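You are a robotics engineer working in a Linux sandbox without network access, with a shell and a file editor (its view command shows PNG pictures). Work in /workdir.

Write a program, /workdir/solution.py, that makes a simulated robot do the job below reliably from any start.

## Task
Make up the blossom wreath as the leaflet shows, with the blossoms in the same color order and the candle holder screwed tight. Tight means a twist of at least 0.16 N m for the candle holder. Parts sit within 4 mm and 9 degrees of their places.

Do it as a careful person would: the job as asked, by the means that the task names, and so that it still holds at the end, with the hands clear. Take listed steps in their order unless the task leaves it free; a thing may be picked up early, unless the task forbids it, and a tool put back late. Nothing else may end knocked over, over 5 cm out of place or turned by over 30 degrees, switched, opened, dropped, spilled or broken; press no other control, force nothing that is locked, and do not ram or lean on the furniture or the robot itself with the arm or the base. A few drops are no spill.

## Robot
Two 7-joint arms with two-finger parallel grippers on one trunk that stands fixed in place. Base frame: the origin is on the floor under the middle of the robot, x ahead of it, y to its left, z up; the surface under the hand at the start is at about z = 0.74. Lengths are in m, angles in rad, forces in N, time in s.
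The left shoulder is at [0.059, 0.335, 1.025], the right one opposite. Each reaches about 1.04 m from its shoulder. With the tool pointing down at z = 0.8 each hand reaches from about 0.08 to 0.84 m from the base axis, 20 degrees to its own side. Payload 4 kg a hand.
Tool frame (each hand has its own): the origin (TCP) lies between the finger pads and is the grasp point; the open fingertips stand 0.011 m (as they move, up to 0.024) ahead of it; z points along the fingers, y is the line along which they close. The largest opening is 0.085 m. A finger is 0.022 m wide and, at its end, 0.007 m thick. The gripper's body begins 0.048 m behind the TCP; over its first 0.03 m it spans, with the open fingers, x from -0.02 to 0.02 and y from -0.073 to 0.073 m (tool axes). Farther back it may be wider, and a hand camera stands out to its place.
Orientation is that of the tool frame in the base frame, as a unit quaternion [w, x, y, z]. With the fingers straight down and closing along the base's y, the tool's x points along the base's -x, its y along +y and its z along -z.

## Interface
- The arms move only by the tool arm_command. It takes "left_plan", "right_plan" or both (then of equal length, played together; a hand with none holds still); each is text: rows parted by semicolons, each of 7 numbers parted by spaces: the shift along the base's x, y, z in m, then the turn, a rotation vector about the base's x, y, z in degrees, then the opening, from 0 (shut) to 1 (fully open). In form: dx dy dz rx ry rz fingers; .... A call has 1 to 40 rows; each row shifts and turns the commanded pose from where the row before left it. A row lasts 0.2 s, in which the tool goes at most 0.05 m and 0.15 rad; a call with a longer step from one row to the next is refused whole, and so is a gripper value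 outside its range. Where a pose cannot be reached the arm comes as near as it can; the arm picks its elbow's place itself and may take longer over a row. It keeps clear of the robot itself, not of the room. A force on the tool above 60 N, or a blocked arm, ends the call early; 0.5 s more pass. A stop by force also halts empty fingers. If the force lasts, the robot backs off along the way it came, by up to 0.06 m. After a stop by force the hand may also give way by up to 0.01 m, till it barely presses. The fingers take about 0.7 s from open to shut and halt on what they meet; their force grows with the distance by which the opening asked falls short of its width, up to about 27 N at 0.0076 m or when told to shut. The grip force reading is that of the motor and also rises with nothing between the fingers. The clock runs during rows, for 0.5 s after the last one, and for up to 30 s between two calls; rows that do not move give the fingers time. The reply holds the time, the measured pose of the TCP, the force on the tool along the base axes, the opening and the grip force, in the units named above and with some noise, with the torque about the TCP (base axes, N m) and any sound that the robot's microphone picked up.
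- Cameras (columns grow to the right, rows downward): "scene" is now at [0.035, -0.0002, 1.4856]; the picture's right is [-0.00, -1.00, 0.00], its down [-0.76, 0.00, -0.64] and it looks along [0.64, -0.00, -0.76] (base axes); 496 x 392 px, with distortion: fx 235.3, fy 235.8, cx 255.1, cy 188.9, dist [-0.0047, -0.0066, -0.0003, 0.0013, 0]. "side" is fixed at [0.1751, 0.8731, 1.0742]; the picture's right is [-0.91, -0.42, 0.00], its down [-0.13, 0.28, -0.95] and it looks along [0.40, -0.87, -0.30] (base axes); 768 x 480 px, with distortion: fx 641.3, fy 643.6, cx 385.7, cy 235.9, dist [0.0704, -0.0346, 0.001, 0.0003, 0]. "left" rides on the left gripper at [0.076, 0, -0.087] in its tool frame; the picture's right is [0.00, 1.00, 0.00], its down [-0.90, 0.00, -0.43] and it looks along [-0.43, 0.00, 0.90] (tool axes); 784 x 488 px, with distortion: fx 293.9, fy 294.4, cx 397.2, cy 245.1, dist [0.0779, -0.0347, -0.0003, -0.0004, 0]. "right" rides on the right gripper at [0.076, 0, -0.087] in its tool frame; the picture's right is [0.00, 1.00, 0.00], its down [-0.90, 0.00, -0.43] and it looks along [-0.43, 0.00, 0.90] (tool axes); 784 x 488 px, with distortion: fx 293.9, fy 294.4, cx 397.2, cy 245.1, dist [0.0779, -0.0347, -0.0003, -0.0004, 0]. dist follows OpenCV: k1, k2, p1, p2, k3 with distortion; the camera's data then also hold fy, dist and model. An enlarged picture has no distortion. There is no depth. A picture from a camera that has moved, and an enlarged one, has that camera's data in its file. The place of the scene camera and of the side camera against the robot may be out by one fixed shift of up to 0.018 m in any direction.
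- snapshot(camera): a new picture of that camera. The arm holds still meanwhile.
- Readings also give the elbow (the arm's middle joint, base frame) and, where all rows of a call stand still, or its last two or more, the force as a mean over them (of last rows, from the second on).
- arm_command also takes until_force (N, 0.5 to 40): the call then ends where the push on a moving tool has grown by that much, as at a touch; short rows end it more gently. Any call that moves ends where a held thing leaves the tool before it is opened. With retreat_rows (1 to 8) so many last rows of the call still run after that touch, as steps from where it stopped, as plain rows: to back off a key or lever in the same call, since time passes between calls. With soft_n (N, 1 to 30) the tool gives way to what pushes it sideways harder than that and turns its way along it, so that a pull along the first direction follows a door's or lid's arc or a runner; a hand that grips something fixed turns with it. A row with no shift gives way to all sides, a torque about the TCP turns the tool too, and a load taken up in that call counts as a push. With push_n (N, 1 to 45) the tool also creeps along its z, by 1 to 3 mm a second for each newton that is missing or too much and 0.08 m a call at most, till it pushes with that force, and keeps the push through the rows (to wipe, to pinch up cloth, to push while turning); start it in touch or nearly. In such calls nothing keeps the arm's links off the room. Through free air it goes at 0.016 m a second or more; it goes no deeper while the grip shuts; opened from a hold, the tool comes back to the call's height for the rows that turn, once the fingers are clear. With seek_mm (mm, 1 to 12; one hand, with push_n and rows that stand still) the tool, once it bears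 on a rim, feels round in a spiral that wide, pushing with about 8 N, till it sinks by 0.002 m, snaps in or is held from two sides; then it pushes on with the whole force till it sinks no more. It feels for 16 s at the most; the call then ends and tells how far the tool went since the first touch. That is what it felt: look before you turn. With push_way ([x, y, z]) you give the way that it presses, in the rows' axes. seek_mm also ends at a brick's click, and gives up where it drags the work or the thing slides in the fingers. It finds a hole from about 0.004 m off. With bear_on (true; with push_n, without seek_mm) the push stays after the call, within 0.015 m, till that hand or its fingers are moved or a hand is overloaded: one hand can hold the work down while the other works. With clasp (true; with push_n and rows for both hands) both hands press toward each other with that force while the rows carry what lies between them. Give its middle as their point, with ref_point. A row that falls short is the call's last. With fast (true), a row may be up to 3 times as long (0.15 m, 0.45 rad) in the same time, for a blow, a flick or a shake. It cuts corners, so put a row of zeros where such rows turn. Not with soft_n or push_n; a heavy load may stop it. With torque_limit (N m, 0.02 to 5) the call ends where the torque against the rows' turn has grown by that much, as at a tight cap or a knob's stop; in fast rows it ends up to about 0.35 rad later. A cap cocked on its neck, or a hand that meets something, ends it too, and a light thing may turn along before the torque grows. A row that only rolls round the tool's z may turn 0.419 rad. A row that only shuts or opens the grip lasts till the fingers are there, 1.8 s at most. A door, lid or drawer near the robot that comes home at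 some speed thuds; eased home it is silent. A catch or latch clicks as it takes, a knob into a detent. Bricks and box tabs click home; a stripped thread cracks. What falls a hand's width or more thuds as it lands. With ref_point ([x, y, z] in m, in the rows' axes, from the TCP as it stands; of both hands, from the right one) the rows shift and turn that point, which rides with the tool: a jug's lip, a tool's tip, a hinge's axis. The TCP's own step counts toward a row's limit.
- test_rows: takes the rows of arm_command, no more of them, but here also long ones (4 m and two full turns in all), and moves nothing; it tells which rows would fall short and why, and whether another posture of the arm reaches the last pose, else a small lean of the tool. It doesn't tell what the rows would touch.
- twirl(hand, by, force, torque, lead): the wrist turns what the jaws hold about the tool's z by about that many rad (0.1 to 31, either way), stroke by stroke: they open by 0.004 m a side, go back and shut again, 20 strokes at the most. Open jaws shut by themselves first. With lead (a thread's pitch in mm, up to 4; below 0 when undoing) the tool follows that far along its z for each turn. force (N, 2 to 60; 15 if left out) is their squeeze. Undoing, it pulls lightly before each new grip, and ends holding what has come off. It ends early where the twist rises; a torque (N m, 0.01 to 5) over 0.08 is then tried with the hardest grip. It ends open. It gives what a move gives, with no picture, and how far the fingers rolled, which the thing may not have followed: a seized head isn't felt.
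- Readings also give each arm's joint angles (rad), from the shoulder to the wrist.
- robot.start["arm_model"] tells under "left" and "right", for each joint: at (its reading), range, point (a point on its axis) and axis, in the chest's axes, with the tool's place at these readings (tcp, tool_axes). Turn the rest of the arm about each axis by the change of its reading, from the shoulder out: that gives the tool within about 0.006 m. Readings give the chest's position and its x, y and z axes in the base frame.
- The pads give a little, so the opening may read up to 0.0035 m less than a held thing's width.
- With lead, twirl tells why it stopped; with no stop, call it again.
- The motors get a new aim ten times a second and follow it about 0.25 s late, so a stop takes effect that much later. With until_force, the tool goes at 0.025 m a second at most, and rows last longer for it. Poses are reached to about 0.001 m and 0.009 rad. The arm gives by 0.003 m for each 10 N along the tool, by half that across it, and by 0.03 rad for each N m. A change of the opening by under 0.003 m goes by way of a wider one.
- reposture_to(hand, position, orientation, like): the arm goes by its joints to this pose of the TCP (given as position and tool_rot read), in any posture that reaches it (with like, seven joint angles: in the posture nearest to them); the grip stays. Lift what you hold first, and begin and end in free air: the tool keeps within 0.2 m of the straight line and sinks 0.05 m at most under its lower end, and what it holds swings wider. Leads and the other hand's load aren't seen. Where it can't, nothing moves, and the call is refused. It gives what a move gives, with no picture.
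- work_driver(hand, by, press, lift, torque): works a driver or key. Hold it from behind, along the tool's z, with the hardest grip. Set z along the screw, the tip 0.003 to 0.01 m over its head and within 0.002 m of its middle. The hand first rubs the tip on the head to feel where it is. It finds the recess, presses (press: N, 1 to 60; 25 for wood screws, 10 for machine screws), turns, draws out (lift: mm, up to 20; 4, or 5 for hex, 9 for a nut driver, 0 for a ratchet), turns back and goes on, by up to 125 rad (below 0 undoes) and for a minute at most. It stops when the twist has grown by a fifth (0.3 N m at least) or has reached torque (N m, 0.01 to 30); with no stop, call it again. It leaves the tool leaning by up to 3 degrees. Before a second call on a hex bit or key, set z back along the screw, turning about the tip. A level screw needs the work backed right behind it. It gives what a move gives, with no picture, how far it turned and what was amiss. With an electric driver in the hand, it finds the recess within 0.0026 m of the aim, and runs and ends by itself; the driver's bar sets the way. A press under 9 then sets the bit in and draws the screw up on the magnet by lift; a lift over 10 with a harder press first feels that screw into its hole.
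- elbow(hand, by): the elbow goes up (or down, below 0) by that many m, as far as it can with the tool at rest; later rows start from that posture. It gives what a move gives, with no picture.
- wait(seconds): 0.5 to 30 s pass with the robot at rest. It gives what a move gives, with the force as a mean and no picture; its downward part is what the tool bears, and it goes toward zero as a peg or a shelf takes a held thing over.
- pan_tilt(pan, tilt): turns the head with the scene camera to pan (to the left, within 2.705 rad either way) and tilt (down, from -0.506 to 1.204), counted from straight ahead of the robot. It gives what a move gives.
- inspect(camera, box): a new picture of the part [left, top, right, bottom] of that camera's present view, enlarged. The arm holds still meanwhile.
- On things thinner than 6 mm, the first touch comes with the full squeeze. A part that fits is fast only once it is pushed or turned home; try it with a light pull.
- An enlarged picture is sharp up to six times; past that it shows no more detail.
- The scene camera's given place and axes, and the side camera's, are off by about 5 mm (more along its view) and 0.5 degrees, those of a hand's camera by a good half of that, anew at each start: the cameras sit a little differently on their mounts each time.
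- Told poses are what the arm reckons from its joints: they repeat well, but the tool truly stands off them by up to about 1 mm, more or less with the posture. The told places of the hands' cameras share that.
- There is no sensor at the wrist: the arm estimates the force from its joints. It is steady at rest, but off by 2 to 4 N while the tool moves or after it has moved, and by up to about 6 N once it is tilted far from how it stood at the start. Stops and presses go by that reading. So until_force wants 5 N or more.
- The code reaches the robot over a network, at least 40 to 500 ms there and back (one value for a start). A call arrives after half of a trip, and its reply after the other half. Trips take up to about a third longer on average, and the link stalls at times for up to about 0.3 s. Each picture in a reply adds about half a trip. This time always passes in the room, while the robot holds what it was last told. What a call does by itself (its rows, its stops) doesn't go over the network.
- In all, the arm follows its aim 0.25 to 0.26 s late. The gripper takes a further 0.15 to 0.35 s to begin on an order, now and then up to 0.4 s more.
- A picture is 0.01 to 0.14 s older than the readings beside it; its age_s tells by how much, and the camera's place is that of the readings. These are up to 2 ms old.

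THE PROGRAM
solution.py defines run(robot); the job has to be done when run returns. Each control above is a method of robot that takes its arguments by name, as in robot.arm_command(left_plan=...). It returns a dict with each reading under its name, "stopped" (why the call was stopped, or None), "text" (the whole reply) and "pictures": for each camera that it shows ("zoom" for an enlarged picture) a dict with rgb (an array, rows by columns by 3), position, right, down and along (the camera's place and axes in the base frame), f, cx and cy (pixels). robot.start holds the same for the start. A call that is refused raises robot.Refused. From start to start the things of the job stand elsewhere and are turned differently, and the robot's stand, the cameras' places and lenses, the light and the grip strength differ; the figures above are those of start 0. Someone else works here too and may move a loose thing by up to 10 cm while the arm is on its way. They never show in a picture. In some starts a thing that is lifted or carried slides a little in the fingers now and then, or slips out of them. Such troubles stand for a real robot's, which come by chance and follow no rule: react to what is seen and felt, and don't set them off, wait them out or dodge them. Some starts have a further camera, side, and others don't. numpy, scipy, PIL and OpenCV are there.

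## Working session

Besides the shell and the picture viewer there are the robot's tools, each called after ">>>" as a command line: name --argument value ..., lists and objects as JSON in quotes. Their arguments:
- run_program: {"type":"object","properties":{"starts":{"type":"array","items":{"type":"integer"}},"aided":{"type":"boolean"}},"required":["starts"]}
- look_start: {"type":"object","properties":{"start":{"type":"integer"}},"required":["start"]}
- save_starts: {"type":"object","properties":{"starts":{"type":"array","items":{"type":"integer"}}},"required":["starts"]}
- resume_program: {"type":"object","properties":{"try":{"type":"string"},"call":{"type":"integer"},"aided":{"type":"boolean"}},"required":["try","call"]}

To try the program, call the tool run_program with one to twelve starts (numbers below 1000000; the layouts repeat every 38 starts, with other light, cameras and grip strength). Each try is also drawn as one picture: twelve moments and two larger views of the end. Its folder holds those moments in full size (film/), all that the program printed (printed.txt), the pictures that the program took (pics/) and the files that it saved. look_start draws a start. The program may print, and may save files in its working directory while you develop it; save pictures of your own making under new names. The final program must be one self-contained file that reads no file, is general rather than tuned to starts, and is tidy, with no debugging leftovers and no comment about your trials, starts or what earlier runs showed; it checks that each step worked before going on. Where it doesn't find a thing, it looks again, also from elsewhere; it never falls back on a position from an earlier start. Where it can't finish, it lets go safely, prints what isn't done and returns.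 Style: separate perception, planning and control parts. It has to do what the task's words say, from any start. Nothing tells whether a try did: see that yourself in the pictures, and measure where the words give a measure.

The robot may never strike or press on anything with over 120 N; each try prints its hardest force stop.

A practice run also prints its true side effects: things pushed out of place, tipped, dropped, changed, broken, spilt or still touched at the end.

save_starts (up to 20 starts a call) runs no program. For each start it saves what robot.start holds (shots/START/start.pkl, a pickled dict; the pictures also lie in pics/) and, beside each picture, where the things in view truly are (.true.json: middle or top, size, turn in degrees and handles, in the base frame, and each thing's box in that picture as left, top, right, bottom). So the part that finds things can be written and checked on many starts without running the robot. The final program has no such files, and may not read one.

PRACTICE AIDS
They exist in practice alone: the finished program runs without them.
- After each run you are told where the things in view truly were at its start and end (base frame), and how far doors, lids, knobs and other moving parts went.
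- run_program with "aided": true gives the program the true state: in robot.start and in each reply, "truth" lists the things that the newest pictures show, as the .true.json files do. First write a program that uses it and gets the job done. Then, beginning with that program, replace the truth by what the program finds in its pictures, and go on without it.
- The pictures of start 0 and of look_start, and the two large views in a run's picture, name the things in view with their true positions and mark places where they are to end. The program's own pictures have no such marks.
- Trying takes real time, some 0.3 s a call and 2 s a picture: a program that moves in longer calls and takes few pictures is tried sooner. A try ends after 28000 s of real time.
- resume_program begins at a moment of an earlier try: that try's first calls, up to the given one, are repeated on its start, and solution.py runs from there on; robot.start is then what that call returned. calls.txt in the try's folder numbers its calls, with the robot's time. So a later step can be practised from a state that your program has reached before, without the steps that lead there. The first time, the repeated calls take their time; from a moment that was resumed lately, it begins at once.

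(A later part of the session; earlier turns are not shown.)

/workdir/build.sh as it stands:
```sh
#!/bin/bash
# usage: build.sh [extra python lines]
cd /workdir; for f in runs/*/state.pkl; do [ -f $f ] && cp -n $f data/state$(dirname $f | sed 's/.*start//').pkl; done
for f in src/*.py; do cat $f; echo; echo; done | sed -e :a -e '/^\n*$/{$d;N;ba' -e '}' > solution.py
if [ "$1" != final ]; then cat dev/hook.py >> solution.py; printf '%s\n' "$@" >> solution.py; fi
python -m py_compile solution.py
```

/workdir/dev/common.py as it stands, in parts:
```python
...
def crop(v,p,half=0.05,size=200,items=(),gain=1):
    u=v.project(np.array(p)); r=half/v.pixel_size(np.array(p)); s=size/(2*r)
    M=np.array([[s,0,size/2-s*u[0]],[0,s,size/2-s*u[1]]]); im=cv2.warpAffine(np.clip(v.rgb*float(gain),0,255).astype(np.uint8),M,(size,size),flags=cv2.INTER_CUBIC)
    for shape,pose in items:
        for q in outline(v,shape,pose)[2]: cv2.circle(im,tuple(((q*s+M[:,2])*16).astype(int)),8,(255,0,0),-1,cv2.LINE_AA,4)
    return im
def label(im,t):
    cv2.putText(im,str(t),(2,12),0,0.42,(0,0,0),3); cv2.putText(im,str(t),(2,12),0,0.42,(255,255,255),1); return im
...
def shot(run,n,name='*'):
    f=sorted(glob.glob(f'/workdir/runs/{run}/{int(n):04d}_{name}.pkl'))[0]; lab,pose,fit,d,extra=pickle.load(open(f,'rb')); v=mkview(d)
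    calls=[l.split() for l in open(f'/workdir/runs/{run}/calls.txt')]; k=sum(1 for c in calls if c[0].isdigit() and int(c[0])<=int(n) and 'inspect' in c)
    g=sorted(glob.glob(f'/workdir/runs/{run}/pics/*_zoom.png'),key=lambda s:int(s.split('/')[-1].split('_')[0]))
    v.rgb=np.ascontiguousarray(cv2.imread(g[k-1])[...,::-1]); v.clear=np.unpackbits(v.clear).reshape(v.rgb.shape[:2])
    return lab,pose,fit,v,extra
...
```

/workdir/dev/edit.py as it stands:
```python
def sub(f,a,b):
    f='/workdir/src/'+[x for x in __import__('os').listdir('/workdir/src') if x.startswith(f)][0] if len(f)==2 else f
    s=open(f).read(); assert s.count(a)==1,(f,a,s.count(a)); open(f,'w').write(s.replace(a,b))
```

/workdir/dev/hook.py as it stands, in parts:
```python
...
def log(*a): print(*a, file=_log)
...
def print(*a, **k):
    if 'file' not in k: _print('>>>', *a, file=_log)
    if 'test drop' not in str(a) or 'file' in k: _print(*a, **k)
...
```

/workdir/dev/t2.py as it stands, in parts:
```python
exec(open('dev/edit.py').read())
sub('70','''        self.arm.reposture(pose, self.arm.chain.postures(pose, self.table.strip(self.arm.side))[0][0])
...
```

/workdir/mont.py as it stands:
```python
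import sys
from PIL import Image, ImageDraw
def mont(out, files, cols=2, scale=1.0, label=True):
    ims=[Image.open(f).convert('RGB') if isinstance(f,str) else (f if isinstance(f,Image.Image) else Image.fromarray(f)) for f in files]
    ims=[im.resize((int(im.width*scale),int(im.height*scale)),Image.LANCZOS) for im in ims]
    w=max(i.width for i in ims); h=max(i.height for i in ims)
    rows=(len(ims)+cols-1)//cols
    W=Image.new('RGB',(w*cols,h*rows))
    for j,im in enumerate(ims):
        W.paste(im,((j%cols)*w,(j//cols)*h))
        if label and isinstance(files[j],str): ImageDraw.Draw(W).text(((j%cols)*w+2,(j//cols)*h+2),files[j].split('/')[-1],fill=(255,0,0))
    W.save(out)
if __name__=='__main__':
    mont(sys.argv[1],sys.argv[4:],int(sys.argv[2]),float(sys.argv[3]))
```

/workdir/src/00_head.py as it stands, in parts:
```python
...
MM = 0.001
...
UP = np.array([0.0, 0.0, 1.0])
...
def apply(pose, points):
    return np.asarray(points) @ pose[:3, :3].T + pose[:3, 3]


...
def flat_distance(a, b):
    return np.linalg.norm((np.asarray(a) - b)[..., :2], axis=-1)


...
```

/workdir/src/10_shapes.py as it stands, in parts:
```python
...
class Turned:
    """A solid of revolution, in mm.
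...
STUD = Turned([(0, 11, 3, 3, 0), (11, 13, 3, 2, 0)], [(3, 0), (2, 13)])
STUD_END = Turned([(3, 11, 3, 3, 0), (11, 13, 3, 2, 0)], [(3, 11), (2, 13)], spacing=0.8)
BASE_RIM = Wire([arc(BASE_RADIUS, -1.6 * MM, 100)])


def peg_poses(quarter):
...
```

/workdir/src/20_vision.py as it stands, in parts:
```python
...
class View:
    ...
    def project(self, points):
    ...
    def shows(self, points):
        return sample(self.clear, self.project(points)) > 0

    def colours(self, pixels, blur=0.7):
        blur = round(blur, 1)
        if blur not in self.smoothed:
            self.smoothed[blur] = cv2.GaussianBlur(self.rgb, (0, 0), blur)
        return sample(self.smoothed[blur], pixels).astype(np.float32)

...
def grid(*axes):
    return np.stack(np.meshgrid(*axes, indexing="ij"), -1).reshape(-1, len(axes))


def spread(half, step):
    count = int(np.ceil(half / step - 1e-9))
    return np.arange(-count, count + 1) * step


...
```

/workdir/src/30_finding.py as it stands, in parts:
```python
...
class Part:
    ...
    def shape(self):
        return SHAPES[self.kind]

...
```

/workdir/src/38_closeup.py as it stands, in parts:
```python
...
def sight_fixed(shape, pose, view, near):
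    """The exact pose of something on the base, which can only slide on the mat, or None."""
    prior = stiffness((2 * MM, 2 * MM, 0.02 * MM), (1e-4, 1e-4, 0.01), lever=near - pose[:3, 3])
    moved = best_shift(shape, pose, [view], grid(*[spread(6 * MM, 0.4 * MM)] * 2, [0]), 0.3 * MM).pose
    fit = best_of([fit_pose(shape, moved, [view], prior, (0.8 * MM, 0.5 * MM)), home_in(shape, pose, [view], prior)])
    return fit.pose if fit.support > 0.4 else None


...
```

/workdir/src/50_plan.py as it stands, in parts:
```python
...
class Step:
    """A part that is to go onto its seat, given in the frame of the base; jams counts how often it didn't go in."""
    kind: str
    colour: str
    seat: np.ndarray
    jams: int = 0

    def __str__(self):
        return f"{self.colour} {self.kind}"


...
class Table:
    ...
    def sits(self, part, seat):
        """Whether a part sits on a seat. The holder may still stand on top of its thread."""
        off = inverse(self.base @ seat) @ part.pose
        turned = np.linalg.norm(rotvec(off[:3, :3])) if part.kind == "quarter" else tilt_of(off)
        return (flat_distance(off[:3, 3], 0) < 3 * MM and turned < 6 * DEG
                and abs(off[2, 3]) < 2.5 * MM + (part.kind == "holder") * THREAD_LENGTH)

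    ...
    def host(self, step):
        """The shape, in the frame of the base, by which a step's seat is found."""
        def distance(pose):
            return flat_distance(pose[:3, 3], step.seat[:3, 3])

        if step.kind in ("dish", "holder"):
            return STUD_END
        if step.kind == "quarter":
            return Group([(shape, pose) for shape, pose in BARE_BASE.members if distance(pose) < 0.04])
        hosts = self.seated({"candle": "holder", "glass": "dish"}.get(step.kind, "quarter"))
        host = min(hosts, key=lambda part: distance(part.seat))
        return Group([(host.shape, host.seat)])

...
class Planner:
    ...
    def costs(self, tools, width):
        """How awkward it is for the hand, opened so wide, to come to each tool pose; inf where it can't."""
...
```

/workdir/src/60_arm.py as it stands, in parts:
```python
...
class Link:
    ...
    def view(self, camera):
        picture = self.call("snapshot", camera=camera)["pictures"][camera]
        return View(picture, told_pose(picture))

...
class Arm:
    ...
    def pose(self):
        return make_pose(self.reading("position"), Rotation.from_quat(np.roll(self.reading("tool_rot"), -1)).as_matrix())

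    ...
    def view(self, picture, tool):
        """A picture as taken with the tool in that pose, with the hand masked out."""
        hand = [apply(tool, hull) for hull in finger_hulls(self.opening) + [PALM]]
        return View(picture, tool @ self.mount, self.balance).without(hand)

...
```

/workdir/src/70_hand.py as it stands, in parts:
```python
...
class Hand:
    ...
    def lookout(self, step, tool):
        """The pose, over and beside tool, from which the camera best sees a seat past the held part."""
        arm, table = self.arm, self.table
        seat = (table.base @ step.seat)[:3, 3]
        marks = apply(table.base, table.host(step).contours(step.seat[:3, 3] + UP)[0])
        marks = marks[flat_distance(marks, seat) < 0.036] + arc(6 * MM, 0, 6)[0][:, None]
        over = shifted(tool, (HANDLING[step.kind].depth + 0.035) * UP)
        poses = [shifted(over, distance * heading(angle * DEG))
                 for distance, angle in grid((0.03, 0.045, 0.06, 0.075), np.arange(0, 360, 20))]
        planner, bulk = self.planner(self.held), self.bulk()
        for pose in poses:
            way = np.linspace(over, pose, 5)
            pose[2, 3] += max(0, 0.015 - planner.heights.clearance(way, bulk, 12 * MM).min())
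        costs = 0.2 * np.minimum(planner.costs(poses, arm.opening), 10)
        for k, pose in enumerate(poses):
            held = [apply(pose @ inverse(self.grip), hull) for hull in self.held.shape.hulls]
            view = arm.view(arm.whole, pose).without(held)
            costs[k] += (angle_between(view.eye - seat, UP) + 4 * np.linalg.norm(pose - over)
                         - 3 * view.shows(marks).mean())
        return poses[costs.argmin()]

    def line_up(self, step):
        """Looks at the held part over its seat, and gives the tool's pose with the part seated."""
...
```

```bash
cd /workdir && grep -h stayed runs/033_start*/log.txt | awk '{for(i=1;i<=NF;i++) if($i=="sup") printf "%s:%s/%s ", substr($(i-2),1,2), $(i+1), $NF} END{print ""}'; grep -h "stayed.*False" runs/033_start*/log.txt; for s in 18 19; do echo == $s; grep -B11 -A14 '>>> Trying to seat the \(brass holder\|white candle\)' runs/033_start$s/log.txt | grep -v true | cut -c1-170; done
```

```text
ca:1.19/1.4 bl:1.26/0.1 bl:1.18/0.4 bl:1.48/0.7 bl:1.23/1.2 bl:1.35/0.4 bl:1.42/0.5 bl:1.24/0.8 bl:1.29/0.3 le:1.24/0.2 le:1.18/0.3 le:1.17/0.2 le:1.13/0.3 ca:1.40/0.4 bl:1.40/0.5 bl:1.44/0.6 bl:1.39/0.5 bl:1.42/0.3 bl:1.40/0.2 bl:1.38/0.1 bl:1.54/0.1 bl:1.38/0.4 le:1.34/0.1 le:1.35/0.1 le:1.38/0.1 le:1.29/0.2 ca:1.38/0.4 bl:1.53/0.4 bl:1.48/0.2 bl:1.53/0.3 bl:1.43/0.2 bl:1.42/0.1 bl:1.52/0.4 bl:1.50/0.2 bl:1.49/0.2 le:1.39/0.2 le:1.48/0.1 le:1.42/0.2 le:1.40/0.1 ca:1.42/0.3 bl:1.45/0.5 bl:1.43/0.5 bl:1.32/0.1 bl:1.51/0.1 bl:1.41/0.2 bl:1.31/0.3 bl:1.50/0.6 bl:1.30/0.7 le:1.31/0.3 le:1.28/0.2 le:1.32/0.1 le:1.21/0.2 ca:1.49/0.4 bl:1.45/0.5 bl:1.47/0.2 bl:1.49/0.3 bl:1.43/0.4 bl:1.44/0.5 bl:1.44/0.5 bl:1.46/0.6 bl:1.51/0.3 le:1.39/0.1 le:1.38/0.1 le:1.43/0.0 le:1.36/0.1 
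== 18
#136 t296.4 l 3  p[222.4 -27.3 799.9] F[-0.9  0.4 -2.8] o40.8 g36 
#137 t300.0 l 10  p[368.8 -60.8 847.4] F[-0.3 -0.4 -0.6] o40.8 g35 
   sight_held #138 brass holder sup 0.67 d[ 0.5 -0.3  0.6 -0.  -0.2  0. ] tilt 0.2 at [369.2 -61.2 810. ]  0.2s
   sight_fixed #139  sup 0.58 d[ 0.3 -0.3  0.   0.  -0.  -0. ] tilt 0.0 at [ 414.7 -100.3  762. ]  0.2s
#140 t302.4 l 6  p[414.9 -99.  832.3] F[-0.3 -0.1 -3. ] o40.8 g36 
#141 t303.5 l 3  p[414.9 -99.1 815.6] F[-0.8 -0.2 -0.7] o40.8 g36 
#142 t305.8 l 7 {'until_force': 9} p[414.5 -99.8 806. ] F[-1.5  1.4 -0.9] o40.8 g36 stopped in row 7 (left hand)
#143 t307.3 l 2  p[414.5 -99.8 806. ] F[-2.1  0.8 -1.9] o54.8 g0 
#144 t309.3 l 7  p[414.5 -99.2 881. ] F[-1.6 -0.8 -0.9] o54.8 g0 
   sight_lying #145 brass holder sup 0.59 d[ 1.   3.9  0.  -0.1 -0.2 -0. ] tilt 0.2 at [415.7 -96.3 768. ]  0.2s
>>> Trying to seat the brass holder: the brass holder does not sit right
#146 t311.4 l 3  p[415.5 -95.9 881. ] F[-2.  -0.2 -1.5] o54.8 g0 
   sight_lying #147 brass holder sup 0.61 d[ 0.1 -0.1  0.   0.   0.  -0. ] tilt 0.2 at [415.8 -96.4 768. ]  0.1s
#148 t313.2 l 5  p[416.1 -96.  835.7] F[-0.9  1.  -1.5] o54.8 g0 
#149 t315.4 l 8 {'until_force': 9} p[415.9 -95.9 806.3] F[-2.6 -0.1  1. ] o54.8 g0 
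#150 t316.9 l 2  p[415.4 -96.6 806.6] F[-3.9 -1.2  0.5] o40.8 g37 
#151 t318.3 l 3  p[415.8 -95.9 828.2] F[-2.3  1.5 -1. ] o40.8 g37 
#152 t320.9 l 6  p[369.1 -61.6 846.9] F[-1.1 -1.7 -2.2] o40.8 g37 
   sight_held #153 brass holder sup 0.67 d[ 0.2 -0.2 -0.  -0.1 -0.2  0. ] tilt 0.1 at [369.3 -61.8 808.8]  0.2s
   sight_fixed #154  sup 0.65 d[ 1.7  4.8 -0.   0.   0.   0. ] tilt 0.0 at [416.4 -95.5 762. ]  0.2s
#155 t323.3 l 6  p[415.8 -94.8 834.2] F[-0.7  0.9 -1.5] o40.8 g37 
#156 t324.5 l 3  p[416.  -95.2 817. ] F[-2.1 -0.5 -2. ] o40.8 g37 
#157 t326.7 l 7 {'until_force': 9} p[415.9 -95.3 806.8] F[-1.9  0.1 -1.3] o40.8 g37 stopped in row 7 (left hand)
#158 t328.1 l 2  p[416.9 -95.3 806.7] F[-2.2 -1.  -0.8] o54.8 g0 
--
#393 t916.2 l 3  p[446.8  70.3 818.8] F[-1.9  1.4 -2.4] o33.2 g37 
#394 t920.3 l 12  p[ 382.3 -127.8  883.5] F[-2.3  0.1 -0.6] o33.2 g36 
   sight_held #395 white candle sup 0.52 d[-0.   1.  -0.5 -0.3  0.  -0.1] tilt 0.4 at [ 382.4 -122.5  834.6]  0.2s
   sight_fixed #396  sup 0.90 d[-1.5 -1.8  0.  -0.  -0.   0. ] tilt 0.0 at [416.1 -95.1 762. ]  0.3s
#397 t922.8 l 6  p[ 415.8 -101.3  867.2] F[-1.5 -0.2 -1.2] o33.2 g36 
#398 t924.0 l 3  p[ 416.  -100.7  849.7] F[-0.5  0.8 -0.8] o33.2 g36 
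#399 t926.8 l 10 {'until_force': 9} p[ 416.  -100.7  832. ] F[-1.7 -0.1  1.6] o33.2 g36 stopped in row 10 (left hand)
#400 t928.2 l 2  p[ 416.  -100.7  832. ] F[-1.5 -0.5  0.9] o46.8 g0 
#401 t930.4 l 8  p[ 416.4 -124.7  903. ] F[-2.3 -0.1 -0.6] o46.8 g0 
   sight_lying #402 white candle sup 0.73 d[ 1.   3.4  0.6  3.3 -1.3 -0. ] tilt 3.5 at [417.2 -91.7 783.5]  0.2s
>>> Trying to seat the white candle: the white candle does not sit right
#403 t932.9 l 5  p[414.2 -98.8 907.7] F[-0.5  0.4 -1.3] o46.8 g0 
   sight_lying #404 white candle sup 0.63 d[-1.1 -3.  -0.5 -2.9  1.2 -0. ] tilt 0.4 at [416.1 -94.7 783. ]  0.2s
#405 t934.6 l 4  p[415.7 -95.8 881.1] F[-1.4  0.1 -1.9] o46.8 g0 
#406 t937.7 l 13 {'until_force': 9} p[415.8 -96.1 832.1] F[ 0.1 -0.5  0.6] o46.8 g0 
#407 t939.1 l 2  p[415.8 -96.  831.9] F[ 0.5 -0.1  0.8] o34.0 g36 
#408 t940.3 l 3  p[415.9 -95.8 854. ] F[-1.   0.1  0.4] o34.0 g37 
#409 t942.8 l 6  p[ 378.6 -160.8  884.3] F[-1.7 -0.5 -0.6] o34.0 g37 
   sight_held #410 white candle sup 0.72 d[ 0.  -0.  -0.6 -0.3  0.3 -0. ] tilt 0.5 at [ 378.4 -160.7  834.7]  0.2s
   sight_fixed #411  sup 0.88 d[ 0.3  0.2 -0.   0.  -0.  -0. ] tilt 0.0 at [416.4 -95.  762. ]  0.3s
#412 t945.8 l 8  p[416.1 -95.3 868.2] F[-1.5 -1.5 -0.7] o34.0 g37 
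#413 t947.0 l 3  p[416.1 -95.6 851.5] F[-0.2  0.1 -0.6] o34.0 g37 
#414 t949.5 l 10 {'until_force': 9} p[416.5 -95.3 831.4] F[-2.9 -0.2  7.6] o34.0 g37 
#415 t951.3 l 2  p[416.4 -95.1 831.5] F[-1.3 -1.8  0.8] o47.2 g0 
== 19
   sight_held #116 brass dish sup 0.68 d[-0.2  0.3 -0.5  0.2  0.   0.5] tilt 0.1 at [407.6  49.1 811.9]  0.2s
   sight_fixed #117  sup 0.78 d[-0.2 -0.8  0.   0.   0.  -0. ] tilt 0.0 at [465.4  -0.1 762.7]  0.2s
#118 t242.0 l 8  p[468.2  -1.2 819.7] F[-1.1  1.6  1.3] o60.0 g23 
#119 t243.2 l 3  p[468.5  -2.1 802.4] F[-1.6  2.8  1.7] o60.0 g23 
#120 t245.9 l 9 {'until_force': 9} p[468.9  -1.7 786.8] F[-0.4  0.8  2.2] o60.0 g23 stopped in row 9 (left hand)
#121 t247.3 l 2  p[467.9  -1.7 787.1] F[-0.5  0.9  0.9] o73.9 g0 
#122 t249.5 l 8  p[488.8 -13.5 858. ] F[-0.6  1.4  0.2] o73.9 g0 
   sight_lying #123 brass dish sup 0.68 d[ 0.1  0.   0.4 -0.1  0.  -0. ] tilt 0.1 at [465.5  -0.1 763. ]  0.2s
#124 t252.5 l 7  p[437.  190.1 862.4] F[-0.9  0.6  0.6] o55.3 g0 
   sight_lying #125 brass holder sup 0.05 d[12.  -6.8 -0.4  1.3 -0.2 -0. ] tilt 1.4 at [450.  183.3 748.6] NONE 0.3s
>>> Trying to seat the brass holder: the brass holder is not where it should be
#126 t255.9 l 10  p[486.6 203.5 960.1] F[-1.2  1.4  1.4] o55.3 g0 
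#128 t258.4 l 6  p[396.3 202.9 961.6] F[0.2 0.6 0.1] o55.3 g0 
#130 t260.7 l 6  p[442.  268.1 937.7] F[-1.6 -0.9 -0.2] o55.3 g0 
   find #131 3 views 1s [('brass holder', (1, [504.0, 263.0, 773.0], np.float64(0.62)))]
#132 t264.3 l 6  p[504.1 262.4 861.8] F[-0.7  1.5  0.7] o55.3 g0 
   sight_lying #133 brass holder sup 0.68 d[-0.1  0.1  0.2 -0.2  0.1  0. ] tilt 0.5 at [504.1 263.4 749.3]  0.2s
#134 t266.2 l 5  p[504.  263.  817.1] F[-1.3  1.1  2.1] o55.3 g0 
#135 t268.4 l 8 {'until_force': 9} p[504.4 263.1 787.7] F[-1.1  0.7  1.8] o55.3 g0 
#136 t270.1 l 2  p[504.3 263.1 787.7] F[-1.2  0.2  2. ] o42.0 g23 
#137 t271.3 l 3  p[504.6 262.  809.2] F[-2.   0.3 -1.5] o42.0 g23 
#138 t275.1 l 11  p[503.1  64.1 848.8] F[-0.3  1.2 -0.8] o42.0 g22 
   sight_held #139 brass holder sup 0.64 d[-0.1 -0.4 -0.2 -0.9  0.2  0.1] tilt 0.9 at [503.2  63.7 810.5]  0.2s
   sight_fixed #140  sup 0.34 d[-1.2 -0.2  0.  -0.  -0.   0. ] tilt 0.0 at [464.2  -0.3 762.7] NONE 0.2s
#141 t278.0 l 7  p[513.9  13.7 959.7] F[-2.   1.2 -0.4] o42.0 g22 
>>> Trying to seat the brass holder: the seat of the brass holder was not where it should be
#143 t280.0 l 4  p[513.8  13.6 959.7] F[-2.3  0.9 -0.3] o42.0 g23 
#144 t282.8 l 7  p[475.7  58.8 848.7] F[-0.5  0.1 -0.3] o42.0 g23 
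   sight_held #145 brass holder sup 0.69 d[ 0.1  0.1 -0.   0.1 -0.1  0.1] tilt 0.1 at [475.6  59.1 810.4]  0.2s
   sight_fixed #146  sup 0.53 d[-0.6 -0.4  0.   0.  -0.  -0. ] tilt 0.0 at [465.1  -0.2 762.7]  0.2s
#147 t285.3 l 6  p[465.   -0.5 834.1] F[0.2 1.3 2. ] o42.0 g23 
#148 t286.5 l 3  p[465.6  -1.  817.4] F[-0.2  1.2  0. ] o42.0 g22 
#149 t288.6 l 7 {'until_force': 9} p[465.4  -0.6 807.7] F[-0.2 -0.1  3. ] o42.0 g23 stopped in row 7 (left hand)
#150 t290.0 l 2  p[465.4  -0.5 807.7] F[-0.4 -0.1  2.3] o55.3 g0 
#151 t292.0 l 7  p[465.9  -1.8 883.5] F[-0.9  0.7  0.1] o55.3 g0 
   sight_lying #152 brass holder sup 0.70 d[ 0.3  0.1  0.8  0.1 -0.1  0. ] tilt 0.2 at [465.4  -0.  769.5]  0.2s
#153 t293.9 l 3  p[464.7   0.2 844.7] F[-0.4  0.8  0.4] o55.3 g0 
#154 t296.5 l 10 {'until_force': 9} p[464.7   0.1 804.7] F[-0.5  0.7  2. ] o55.3 g0 
#155 t300.0 r 13  p[ 535.4 -120.3  808.6] F[0.  0.7 1.1] o0.0 g14 
```

```bash
cd /workdir && cat src/20_vision.py | sed -n 95,273p; cat > dev/t.py <<'E'
exec(open('dev/common.py').read())
import re
ims=[]
for lg in sorted(glob.glob('runs/0[23]*/log.txt')):
    run=lg.split('/')[1]
    if run<'024': continue
    L=[l for l in open(lg) if 'sight_' in l]
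    for a,b in zip(L,L[1:]):
        if 'held' in a and 'holder' in a and 'fixed' in b:
            n=int(re.search(r'#(\d+)',b).group(1)); lab,pose,fit,v,ex=shot(run,n,'fixed')
            ims.append(label(crop(v,fit[:3,3]+8*MM*UP,0.012,180,[(STUD_END,fit)]),run[1:3]+run[9:]+' '+b.split('sup')[1][:5]))
print(len(ims)); ims+=[ims[0]*0]*(-len(ims)%7)
cv2.imwrite('v/a.png',np.vstack([np.hstack(ims[k:k+7]) for k in range(0,len(ims),7)])[...,::-1])
E
python dev/t.py
```

```text
    return np.sqrt((red + green + blue) ** 2 / 9 + (red - green) ** 2 + (green - blue) ** 2 + (blue - red) ** 2)


@dataclass
class Edges:
    """Edges of one picture that were matched to points of a shape's contours."""
    view: View
    index: np.ndarray
    points: np.ndarray
    pixels: np.ndarray
    normals: np.ndarray
    weights: np.ndarray

    def misses(self, pose):
        return ((self.view.project(apply(pose, self.points)) - self.pixels) * self.normals).sum(1)

    def slopes(self, pose):
        """How the misses change as the pose is nudged."""
        places = apply(pose, self.points)
        moves = (self.view.project(places + 1e-5 * np.eye(3)[:, None]) - self.view.project(places)) / 1e-5
        by_shift = (moves * self.normals).sum(-1).T
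        return np.c_[by_shift, np.cross(places - pose[:3, 3], by_shift)]


def outline(view, shape, pose):
    """The seen contour points of a shape, with their pixels and normals."""
    points, tangents, seen = shape.contours(apply(inverse(pose), view.eye))
    index = np.flatnonzero(seen & view.shows(apply(pose, points)))
    pixels = view.project(apply(pose, points[index]))
    along = unit(view.project(apply(pose, points[index] + 1e-5 * tangents[index])) - pixels)
    return index, points[index], pixels, along[:, ::-1] * [1, -1]


def edge_profiles(view, pixels, normals, offsets, faint):
    """Contrast, and edge strength from 0 to 1, at even offsets along each normal."""
    step = offsets[1] - offsets[0]
    across = np.r_[offsets[0] - step, offsets, offsets[-1] + step]
    places = pixels[:, None] + across[:, None] * normals[:, None]
    aside = 1.5 * step * (normals[:, None, ::-1] * [1, -1])
    left, middle, right = (view.colours(places + k * aside, 0.7 * step) for k in (-1, 0, 1))
    mean = (left + middle + right) / 3
    strength = contrast(mean[:, 2:], mean[:, :-2])
    slant = contrast(left[:, 1:-1], right[:, 1:-1])
    floor = faint * (mean[:, 1:-1].mean(-1) + 40)
    return strength, strength ** 2 / (strength ** 2 + 2 * slant ** 2 + floor ** 2)


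def match_edges(view, shape, pose, reach):
    """For each seen contour point, the likeliest edge within reach."""
    index, points, pixels, normals = outline(view, shape, pose)
    span = max(reach / view.pixel_size(pose[:3, 3]), 2.5)
    step = 2.0 ** max(0, np.ceil(np.log2(span / 14)))
    offsets = np.arange(-np.ceil(span / step) - 1, np.ceil(span / step) + 2) * step
    raw, strength = edge_profiles(view, pixels, normals, offsets, shape.faint)
    before, here, after = raw[:, :-2], raw[:, 1:-1], raw[:, 2:]
    merit = strength[:, 1:-1] * ((here >= before) & (here > after))
    nearness = np.exp(-(offsets[1:-1] / span) ** 2)
    best = np.arange(len(index)), (merit * here ** 0.25 * nearness).argmax(1)
    bend = np.minimum(before[best] - 2 * here[best] + after[best], -1e-9)
    offset = offsets[1:-1][best[1]] + step * np.clip((before[best] - after[best]) / (2 * bend), -1, 1)
    return Edges(view, index, points, pixels + offset[:, None] * normals, normals, merit[best])


@dataclass
class Fit:
    """A fitted pose; support is the share of the contour that lies on edges."""
    pose: np.ndarray
    support: float


def stiffness(shifts, turns, axes=np.eye(3), lever=np.zeros(3)):
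    """A prior for a pose, from its likely shifts along and turns about given axes.

    The turns go round the point that lies lever from the pose's origin.
    """
    moves = np.kron(np.eye(2), axes.T)
    moves[:3, 3:] = axes.T @ np.cross(lever, np.eye(3))
    likely = np.r_[np.broadcast_to(shifts, 3), np.broadcast_to(turns, 3)]
    return moves.T @ np.diag(likely ** -2.0) @ moves


def fit_pose(shape, pose, views, prior, reaches=(3 * MM, 1.5 * MM, 0.8 * MM, 0.5 * MM), anchor=None):
    """Moves a shape till its contours lie on the pictures' edges."""
    anchor = pose if anchor is None else anchor
    for reach in reaches:
        matches = [match_edges(view, shape, pose, reach) for view in views]
        slopes = [m.slopes(pose) for m in matches]
        for softness in (0.6, 0.4, 0.25, 0.25):
            normal, pull = prior.copy(), prior @ step_between(pose, anchor)
            for m, slope in zip(matches, slopes):
                size = m.view.pixel_size(pose[:3, 3])
                miss = m.misses(pose)
                weight = m.weights / (1 + (miss / max(softness * reach / size, 0.7)) ** 2) ** 2
                weight /= max(1.0, 0.25 * MM / size) ** 2
                normal += slope.T @ (slope * weight[:, None])
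                pull -= slope.T @ (weight * miss)
            pose = nudged(pose, np.linalg.solve(normal, pull))
    return Fit(pose, edge_support(matches, pose))


def edge_support(matches, pose):
    hits = [m.weights * np.exp(-(m.misses(pose) / max(1.2, 0.3 * MM / m.view.pixel_size(pose[:3, 3]))) ** 2)
            for m in matches]
    hits = np.concatenate(hits)
    return hits.sum() / max(len(hits), 30)


def edge_scores(view, shape, reference, poses, coarseness):
    """How well a shape's contours lie on edges in each of many poses near a reference.

    Gives the summed edge strength and the number of points seen, for each pose.
    Edges that all run one way count for less.
    """
    points, tangents, seen = shape.contours(apply(inverse(reference), view.eye))
    ends = np.stack([points[seen], points[seen] + 1e-4 * tangents[seen]])[:, ::max(1, seen.sum() // 100)]
    placed = ends[:, None] @ poses[:, :3, :3].transpose(0, 2, 1) + poses[:, None, :3, 3]
    pixels, ahead = view.project(placed)
    along = unit(ahead - pixels)
    blur = 2 ** (np.round(2 * np.log2(max(0.7, coarseness / view.pixel_size(reference[:3, 3])))) / 2)
    across = 1.3 * blur * along[..., ::-1] * [1, -1]
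    a, b, c, d = view.colours(pixels + np.stack([across, -across, 1.3 * blur * along, -1.3 * blur * along]), blur)
    strength, slant = contrast(a, b) ** 2, contrast(c, d) ** 2
    floor = (2 * shape.faint * ((a + b).mean(-1) / 2 + 40)) ** 2
    shown = sample(view.clear, pixels) > 0
    hits = shown * strength / (strength + 6 * slant + floor)
    one_way = abs((hits * (along[..., 0] + 1j * along[..., 1]) ** 2).sum(1))
    return hits.sum(1) - 0.6 * one_way, shown.sum(1)


def grid(*axes):
    return np.stack(np.meshgrid(*axes, indexing="ij"), -1).reshape(-1, len(axes))


def spread(half, step):
    count = int(np.ceil(half / step - 1e-9))
    return np.arange(-count, count + 1) * step


def pose_scores(shape, reference, poses, views, coarseness):
    total, count = np.sum([edge_scores(view, shape, reference, poses, coarseness) for view in views], 0)
    return total / (count + 40)


def variants(pose, steps):
    """The pose nudged by each of many steps."""
    poses = np.tile(pose, (len(steps), 1, 1))
    poses[:, :3, 3] += steps[:, :3]
    poses[:, :3, :3] = Rotation.from_rotvec(steps[:, 3:]).as_matrix() @ pose[:3, :3]
    return poses


def best_shift(shape, pose, views, shifts, coarseness):
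    """The best of the pose's shifted copies."""
    poses = variants(pose, np.pad(shifts, ((0, 0), (0, 3))))
    scores = pose_scores(shape, pose, poses, views, coarseness)
    return Fit(poses[scores.argmax()], scores.max())


def home_in(shape, pose, views, prior, coarseness=2 * MM, count=300):
    """Fits a shape that may be as far off as the prior allows.

    Trial poses are drawn round the best of the last ones, on ever finer edges.
    """
    random = np.random.default_rng(0)
    middle, scatter = np.zeros(6), np.linalg.inv(prior)
    for grain in np.geomspace(coarseness, 0.5 * MM, 7):
        steps = middle + random.standard_normal((count, 6)) @ np.linalg.cholesky(scatter).T
        scores = pose_scores(shape, nudged(pose, middle), variants(pose, steps), views, grain)
        best = steps[np.argsort(-scores)[:count // 12]]
        middle, scatter = best.mean(0), 0.8 * np.cov(best.T) + 0.15 * scatter
    return fit_pose(shape, nudged(pose, middle), views, prior, (1.5 * MM, 0.8 * MM, 0.5 * MM), anchor=pose)


def best_of(fits):
    return max(fits, key=lambda fit: fit.support)


def ranked(fits):
    return sorted(fits, key=lambda fit: -fit.support)
33
```

View /workdir/v/a.png

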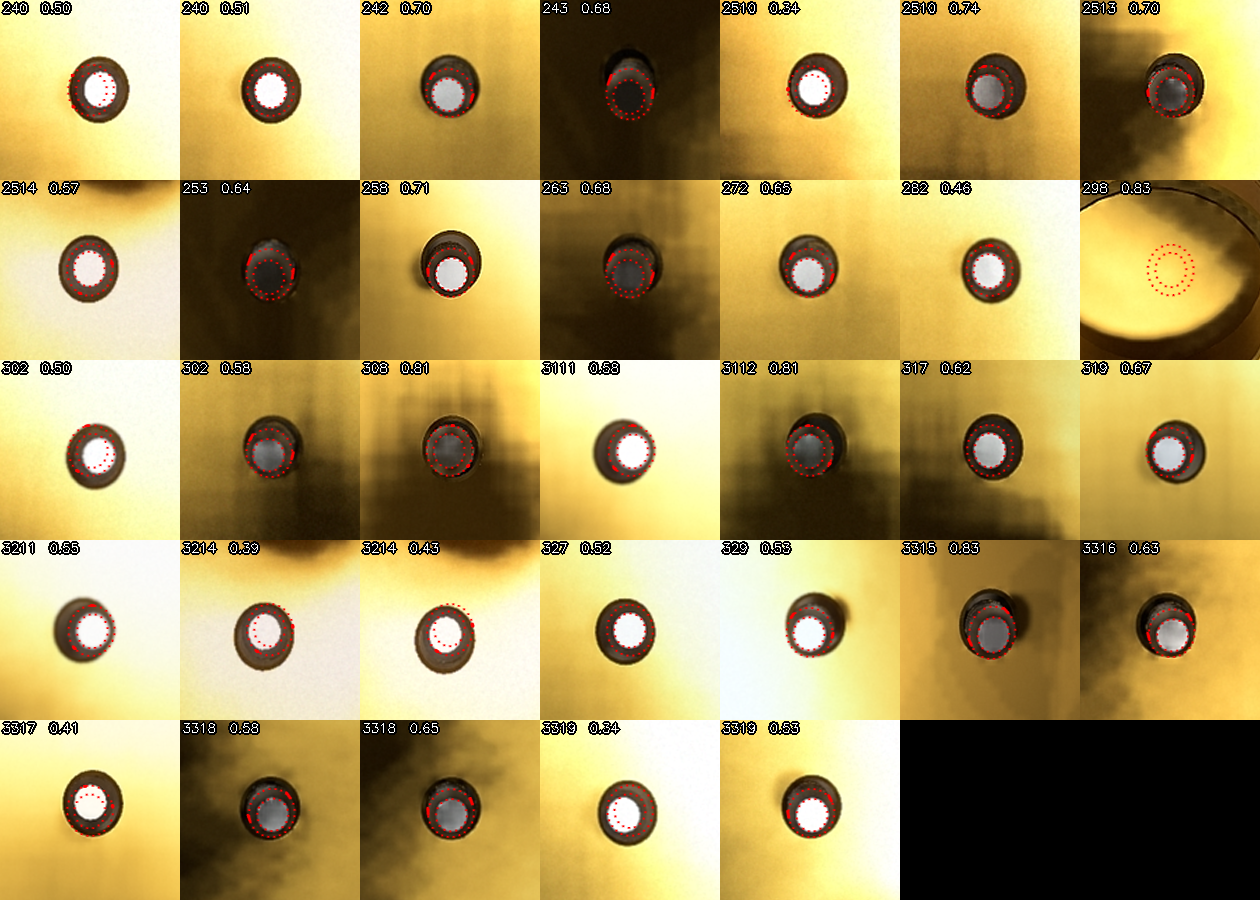

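```bash
cd /workdir && cat > dev/t.py <<'E'
exec(open('dev/common.py').read())
import re
B=[(3, 11, 3, 3, 0), (11, 13, 3, 2, 0)]
M={'old':STUD_END,'2.15':Turned(B,[(3,11),(2.15,13)],spacing=.8),'2.15+hole':Turned(B,[(3,11),(2.15,13),(3.95,3)],spacing=.8),'top+hole':Turned(B,[(2.15,13),(3.95,3)],spacing=.6),'2top+hole':Turned(B,[(2.1,13),(2.2,13),(3,11),(3.95,3)],spacing=.8)}
ims=[]
for lg in sorted(glob.glob('runs/0[23]*/log.txt')):
    run=lg.split('/')[1]
    if run<'024' or run.startswith('029'): continue
    L=[l for l in open(lg) if 'sight_' in l]
    for a,b in zip(L,L[1:]):
        if 'held' in a and sys.argv[1] in a and 'fixed' in b:
            n=int(re.search(r'#(\d+)',b).group(1)); lab,pose,fit,v,ex=shot(run,n,'fixed'); row=[]
            top=fit[:3,3]+13*MM*UP; G=top+grid(spread(4*MM,.05*MM),spread(4*MM,.05*MM),[0]); g=v.colours(v.project(G),.7).mean(-1).reshape(161,161)
            lab=cv2.connectedComponents(np.uint8(g>140))[1]; m=(lab==lab[80,80]).ravel(); c=G[m].mean(0) if lab[80,80] and m.sum()<8000 else None
            for k,S in M.items():
                _b=best_of; F=[]
                def best_of(f): F.append(_b(f)); return F[-1]
                sight_fixed(S,pose,v,ex[-1]); best_of=_b; f=F[-1]
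                row.append(f'{f.support:.2f} {flat_distance(f.pose[:3,3],c if c is not None else fit[:3,3])/MM:.2f}')
                if k==sys.argv[2]: ims.append(label(crop(v,fit[:3,3]+8*MM*UP,0.012,180,[(S,f.pose)]),run[1:3]+run[9:]+' '+row[-1]))
            print(run.ljust(12),'r %.2f'%(np.sqrt(m.sum()/np.pi)*.05) if c is not None else 'r ----',' | '.join(row))
ims+=[ims[0]*0]*(-len(ims)%7)
cv2.imwrite('v/a.png',np.vstack([np.hstack(ims[k:k+7]) for k in range(0,len(ims),7)])[...,::-1])
E
python dev/t.py holder 2top+hole; python dev/t.py dish 2.15 | cut -c1-42
```

```text
024_start0   r 2.09 0.50 1.16 | 0.50 0.98 | 0.58 0.04 | 0.61 0.06 | 0.61 0.03
024_start0   r 2.08 0.51 0.02 | 0.45 0.11 | 0.54 0.02 | 0.72 0.01 | 0.59 0.02
024_start2   r 1.99 0.70 0.07 | 0.68 0.10 | 0.67 0.12 | 0.74 0.11 | 0.69 0.09
024_start3   r ---- 0.68 0.00 | 0.57 0.22 | 0.50 0.29 | 0.55 0.20 | 0.51 0.22
025_start10  r 2.09 0.34 0.65 | 0.35 0.80 | 0.38 0.92 | 0.43 0.45 | 0.42 0.09
025_start10  r ---- 0.74 0.00 | 0.68 0.03 | 0.56 0.11 | 0.57 0.25 | 0.58 0.08
025_start13  r ---- 0.70 0.00 | 0.63 0.05 | 0.55 0.06 | 0.50 0.04 | 0.55 0.04
025_start14  r 2.09 0.57 0.07 | 0.51 1.08 | 0.44 0.45 | 0.53 0.30 | 0.51 0.14
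025_start3   r ---- 0.64 0.00 | 0.60 0.16 | 0.51 0.12 | 0.54 0.08 | 0.51 0.08
025_start8   r 2.01 0.71 0.01 | 0.65 0.02 | 0.66 0.08 | 0.66 0.11 | 0.68 0.05
026_start3   r ---- 0.68 0.00 | 0.63 0.10 | 0.62 0.14 | 0.68 0.06 | 0.61 0.15
027_start2   r 2.04 0.65 0.07 | 0.52 0.08 | 0.54 0.16 | 0.58 0.13 | 0.58 0.09
028_start2   r 2.08 0.46 0.04 | 0.44 0.97 | 0.54 0.10 | 0.67 0.09 | 0.59 0.08
030_start2   r 2.13 0.50 1.06 | 0.50 1.05 | 0.59 0.09 | 0.71 0.11 | 0.63 0.07
030_start2   r ---- 0.58 0.00 | 0.56 0.01 | 0.58 0.03 | 0.62 0.03 | 0.58 0.03
030_start8   r ---- 0.81 0.00 | 0.73 0.02 | 0.64 0.03 | 0.61 0.12 | 0.61 0.05
031_start11  r 2.16 0.58 0.07 | 0.60 0.07 | 0.46 0.07 | 0.44 0.08 | 0.52 0.06
031_start12  r ---- 0.81 0.00 | 0.72 0.05 | 0.56 0.09 | 0.51 0.13 | 0.55 0.08
031_start7   r 1.95 0.62 0.06 | 0.56 0.10 | 0.53 0.11 | 0.63 0.17 | 0.57 0.07
031_start9   r 2.02 0.67 0.06 | 0.66 0.08 | 0.48 0.12 | 0.51 0.09 | 0.54 0.05
032_start11  r 2.16 0.55 0.09 | 0.57 0.08 | 0.44 0.10 | 0.45 0.94 | 0.51 0.08
032_start14  r 2.09 0.39 0.73 | 0.43 0.75 | 0.49 0.11 | 0.61 0.05 | 0.60 0.03
032_start14  r 2.11 0.43 0.87 | 0.41 0.81 | 0.40 0.64 | 0.60 0.10 | 0.61 0.07
032_start7   r 2.06 0.52 0.00 | 0.45 0.16 | 0.38 1.03 | 0.42 1.01 | 0.43 0.08
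032_start9   r 2.12 0.53 0.02 | 0.48 0.04 | 0.49 0.08 | 0.50 0.11 | 0.54 0.05
033_start15  r ---- 0.83 0.00 | 0.75 0.01 | 0.71 0.11 | 0.75 0.16 | 0.71 0.05
033_start16  r 1.91 0.63 0.12 | 0.58 0.14 | 0.56 0.20 | 0.55 0.26 | 0.59 0.15
033_start17  r 2.05 0.41 1.06 | 0.42 1.07 | 0.41 0.16 | 0.50 0.16 | 0.48 0.10
033_start18  r ---- 0.58 0.00 | 0.54 0.15 | 0.57 0.19 | 0.60 0.18 | 0.57 0.17
033_start18  r ---- 0.65 0.00 | 0.59 0.14 | 0.61 0.29 | 0.69 0.26 | 0.60 0.25
033_start19  r 2.11 0.34 0.94 | 0.28 1.22 | 0.54 0.09 | 0.65 0.12 | 0.56 0.06
033_start19  r 2.09 0.53 0.03 | 0.57 0.12 | 0.55 0.13 | 0.62 0.12 | 0.60 0.08
024_start0   r ---- 0.65 0.00 | 0.60 0.01 
024_start2   r 2.17 0.52 0.07 | 0.47 0.14 
024_start3   r 2.23 0.59 0.03 | 0.55 0.06 
025_start10  r ---- 0.81 0.00 | 0.72 0.17 
025_start13  r ---- 0.89 0.00 | 0.81 0.05 
025_start14  r ---- 0.88 0.00 | 0.79 0.05 
025_start3   r ---- 0.71 0.00 | 0.65 0.03 
025_start8   r 1.99 0.91 0.08 | 0.80 0.08 
026_start3   r ---- 0.58 0.00 | 0.33 2.32 
027_start2   r ---- 0.79 0.00 | 0.70 0.07 
028_start2   r 2.19 0.67 0.14 | 0.61 0.18 
030_start2   r 2.25 0.62 0.09 | 0.53 0.10 
030_start8   r ---- 0.77 0.00 | 0.67 0.10 
031_start11  r ---- 0.72 0.00 | 0.66 0.09 
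031_start12  r ---- 0.84 0.00 | 0.75 0.10 
031_start7   r ---- 0.77 0.00 | 0.72 0.04 
031_start9   r 2.22 0.69 0.04 | 0.65 0.08 
032_start11  r ---- 0.66 0.00 | 0.64 0.02 
032_start14  r ---- 0.71 0.00 | 0.63 0.14 
032_start7   r ---- 0.81 0.00 | 0.74 0.02 
032_start9   r ---- 0.68 0.00 | 0.61 0.22 
033_start15  r 1.76 0.86 0.43 | 0.80 0.51 
033_start16  r ---- 0.75 0.00 | 0.71 0.10 
033_start17  r 2.14 0.78 0.04 | 0.72 0.11 
033_start18  r ---- 0.80 0.00 | 0.74 0.08 
033_start19  r 2.02 0.78 0.10 | 0.71 0.20 
```

```bash
cd /workdir && python - <<'E'
exec(open('dev/edit.py').read())
sub('10','''STUD_END = Turned([(3, 11, 3, 3, 0), (11, 13, 3, 2, 0)], [(3, 11), (2, 13)], spacing=0.8)
''','''STUD_END = Turned([(3, 11, 3, 3, 0), (11, 13, 3, 2, 0)], [(3, 11), (2, 13)], spacing=0.8)
# Within the dish's dark hole, it is mainly the stud's bright top that shows.
STUD_IN_DISH = Turned(STUD_END.bands / MM, [(2.1, 13), (2.2, 13), (3, 11), (3.95, 3)], spacing=0.8)
''')
sub('50','''            return STUD_END
''','''            return STUD_END if step.kind == "dish" else STUD_IN_DISH
''')
sub('38','fit.support > 0.4 else None','fit.support > 0.37 else None')
sub('50','''    """A part that is to go onto its seat, given in the frame of the base; jams counts how often it didn't go in."""
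''','''    """A part that is to go onto its seat, given in the frame of the base.

    jams counts how often it didn't go in, and lookouts are the places from which the seat was sighted.
    """
''')
sub('50','''    jams: int = 0
''','''    jams: int = 0
    lookouts: tuple = ()
''')
sub('70','''from which the camera best sees a seat past the held part."""''','''from which the camera best sees a seat afresh, past the held part."""''')
sub('70','''                         - 3 * view.shows(marks).mean())
        return''','''                         - 3 * view.shows(marks).mean()
                         + 0.4 * sum(flat_distance(pose[:3, 3], used) < 0.02 for used in step.lookouts))
        step.lookouts += (poses[costs.argmin()][:3, 3],)
        return''')
sub('50','''        return (flat_distance(off[:3, 3], 0) < 3 * MM and turned''','''        middle = part.shape.skin.mean(0)
        return (flat_distance(apply(off, middle), middle) < 3 * MM and turned''')
E
sed -n '/>>> Trying to seat the purple blossom: the right/,$p' runs/033_start17/log.txt | grep -v "^#.* o2[56]\.. g0 *$" | head -50 | cut -c1-190
```

```text
>>> Trying to seat the purple blossom: the right arm was stopped: stopped in row 15 (right hand): the held thing left the tool; the commanded pose is now the measured one
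#314 t722.8 r 4  p[ 484.3 -166.2  885.3] F[ 0.6  0.1 -0.8] o0.0 g20 
   find #334 9 views 2s [('purple blossom', (152, [435.0, -149.0, 774.0], np.float64(0.73)))]
   sight_lying #336 purple blossom sup 0.82 d[-0.6  0.  -1.6  0.1 -0.3 -0.2] tilt 0.2 at [ 607.7 -374.9  738.9]  0.3s
      true [ 608. -375.] foot 740 tilt 0 yaw -97.0
#339 t763.6 r 2  p[ 607.7 -374.9  798.9] F[1.2 0.9 0.2] o0.0 g21 
>>> Trying to seat the purple blossom: the fingers did not get round the purple blossom
   find #347 3 views 1s [('purple blossom', (180, [686.0, -378.0, 752.0], np.float64(0.73)))]
#348 t786.5 r 26  p[ 685.6 -392.7  872.1] F[ 1.4 -0.7  0. ] o18.7 g0 
   sight_lying #349 purple blossom sup 0.75 d[-0.7  0.3 -0.7 -0.4  0.3 -0.2] tilt 179.5 at [ 685.1 -377.7  783.3]  0.3s
      true [ 685. -378.] foot 740 tilt 180 yaw -17.0
#350 t788.5 r 5  p[ 685.3 -384.2  826.5] F[ 0.4 -0.4  0.6] o18.7 g0 
#351 t790.8 r 8 {'until_force': 9} p[ 685.  -379.3  797. ] F[ 1.3 -0.1 -0.5] o18.7 g0 
#352 t792.2 r 2  p[ 685.  -379.3  796.9] F[ 1.3  0.  -0.3] o5.5 g23 
#353 t793.4 r 3  p[ 685.6 -379.5  819.1] F[ 0.9  0.1 -1.2] o5.5 g23 
#354 t802.2 r 28  p[ 399.6 -300.5 1047.3] F[1.5 0.9 0. ] o5.5 g24 
#355 t804.1 r reposture_to  p[ 407.1 -248.1 1037.6] F[ 0.  -0.6 -2.3] o5.5 g23 
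#356 t806.1 r reposture_to  p[ 414.5 -197.1 1027.5] F[ 1.  -2.3 -3.1] o5.5 g23 
#357 t808.2 r reposture_to  p[ 421.4 -145.2 1017.9] F[ 2.8 -3.8 -1.1] o5.5 g23 
   sight_held #358 purple blossom sup 0.67 d[-1.   1.  -0.9 -1.2  0.1  3.6] tilt 91.1 at [ 419.4 -130.6 1016.5]  0.3s
      true [ 418. -109.] foot 987 tilt 91 yaw 175.0
#359 t810.8 l reposture_to  p[ 403.   229.9 1036.1] F[-1.5 -0.4  1.1] o55.2 g0 
#360 t813.0 l reposture_to  p[ 405.9  139.1 1024.2] F[ 0.   0.2 -1. ] o55.2 g0 
#361 t815.6 l reposture_to  p[ 408.2   49.4 1012.9] F[-0.4  0.3  0.3] o55.2 g0 
   sight_lying #363 purple blossom sup 0.78 d[ 0.4 -0.9  0.7 -0.7 -0.3  0.3] tilt 91.8 at [ 419.8 -131.5 1017.2]  0.3s
      true [ 418. -109.] foot 987 tilt 92 yaw 175.0
#366 t822.9 l 2  p[ 415.8  -71.8 1015.3] F[-0.5  0.3 -0.4] o12.3 g24 
#367 t824.4 r 2  p[ 421.5 -145.5 1018. ] F[ 1.7 -3.5 -1.8] o18.7 g0 
#368 t826.5 r 7  p[ 432.7 -219.8 1023.3] F[ 2.5 -3.5 -1.6] o18.7 g0 
#369 t830.2 r 13  p[ 400.4 -519.6 1048.7] F[ 0.8  0.6 -0.9] o18.7 g0 
#370 t836.2 l 22  p[567.5 -56.2 877.4] F[-0.3  1.4 -0.4] o12.3 g25 
   sight_held #371 purple blossom sup 0.72 d[-0.1  0.3 -0.6  0.5  0.1 -0.2] tilt 0.4 at [567.4 -56.1 817.1]  0.3s
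      true [567. -56.] foot 817 tilt 1 yaw 135.0
   sight_fixed #372  sup 0.73 d[ 0.  -0.  -0.  -0.   0.   0.2] tilt 0.0 at [ 416.3 -100.   762. ]  0.3s
      true [ 415. -100.] foot 748 tilt 0 yaw -90.0
#373 t839.0 l 6  p[525.9 -70.9 860.6] F[ 0.2 -1.1  1.3] o12.3 g25 
#374 t840.2 l 3  p[525.6 -70.3 843.7] F[-0.5 -1.  -1.5] o12.3 g25 
#375 t842.8 l 10 {'until_force': 9} p[526.2 -70.8 823.8] F[-1.2 -1.4  5.9] o12.3 g25 
#376 t844.6 l 2  p[526.2 -70.6 823.8] F[-1.  -0.8  0.4] o24.9 g0 
#377 t846.6 l 7  p[525.8 -69.5 894.4] F[-1.9 -1.2  0.8] o24.9 g0 
   sight_lying #378 purple blossom sup 0.79 d[-0.1 -0.7 -0.4 -0.3  0.7  0.1] tilt 0.8 at [525.6 -71.  763.7]  0.3s
      true [526. -71.] foot 764 tilt 0 yaw 135.0
#379 t853.8 l 14  p[ 396.4 -124.6  884.7] F[ 0.8 -0.4  2.4] o18.7 g0 
   sight_lying #380 purple blossom sup 0.67 d[ 0.3 -0.  -0.5 -0.2  0.2 -0.1] tilt 152.0 at [ 423.6 -139.2  801.4]  0.4s
      true [ 431. -146.] foot 748 tilt 152 yaw 64.0
#381 t856.0 l 5  p[ 410.7 -131.4  842.1] F[-1.1 -0.5  0.1] o18.7 g0 
#382 t858.2 l 8 {'until_force': 9} p[ 419.5 -136.   813.8] F[ 0.9 -1.6  1.6] o18.7 g0 
#383 t859.6 l 2  p[ 419.4 -136.1  813.9] F[ 1.4 -1.6  1.2] o5.9 g23 
#384 t860.8 l 3  p[ 419.4 -136.4  836.7] F[-1.6  0.7 -1.5] o5.9 g24 
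#385 t868.0 l 15  p[ 400.7  100.5 1048.7] F[-1.7 -0.4  0.4] o5.9 g23 
```

```bash
cd /workdir && ./build.sh "SKIP=True" "DROP=lambda s:s.kind in('leaf','blossom','candle','glass')"
```

```text
(no output)
```

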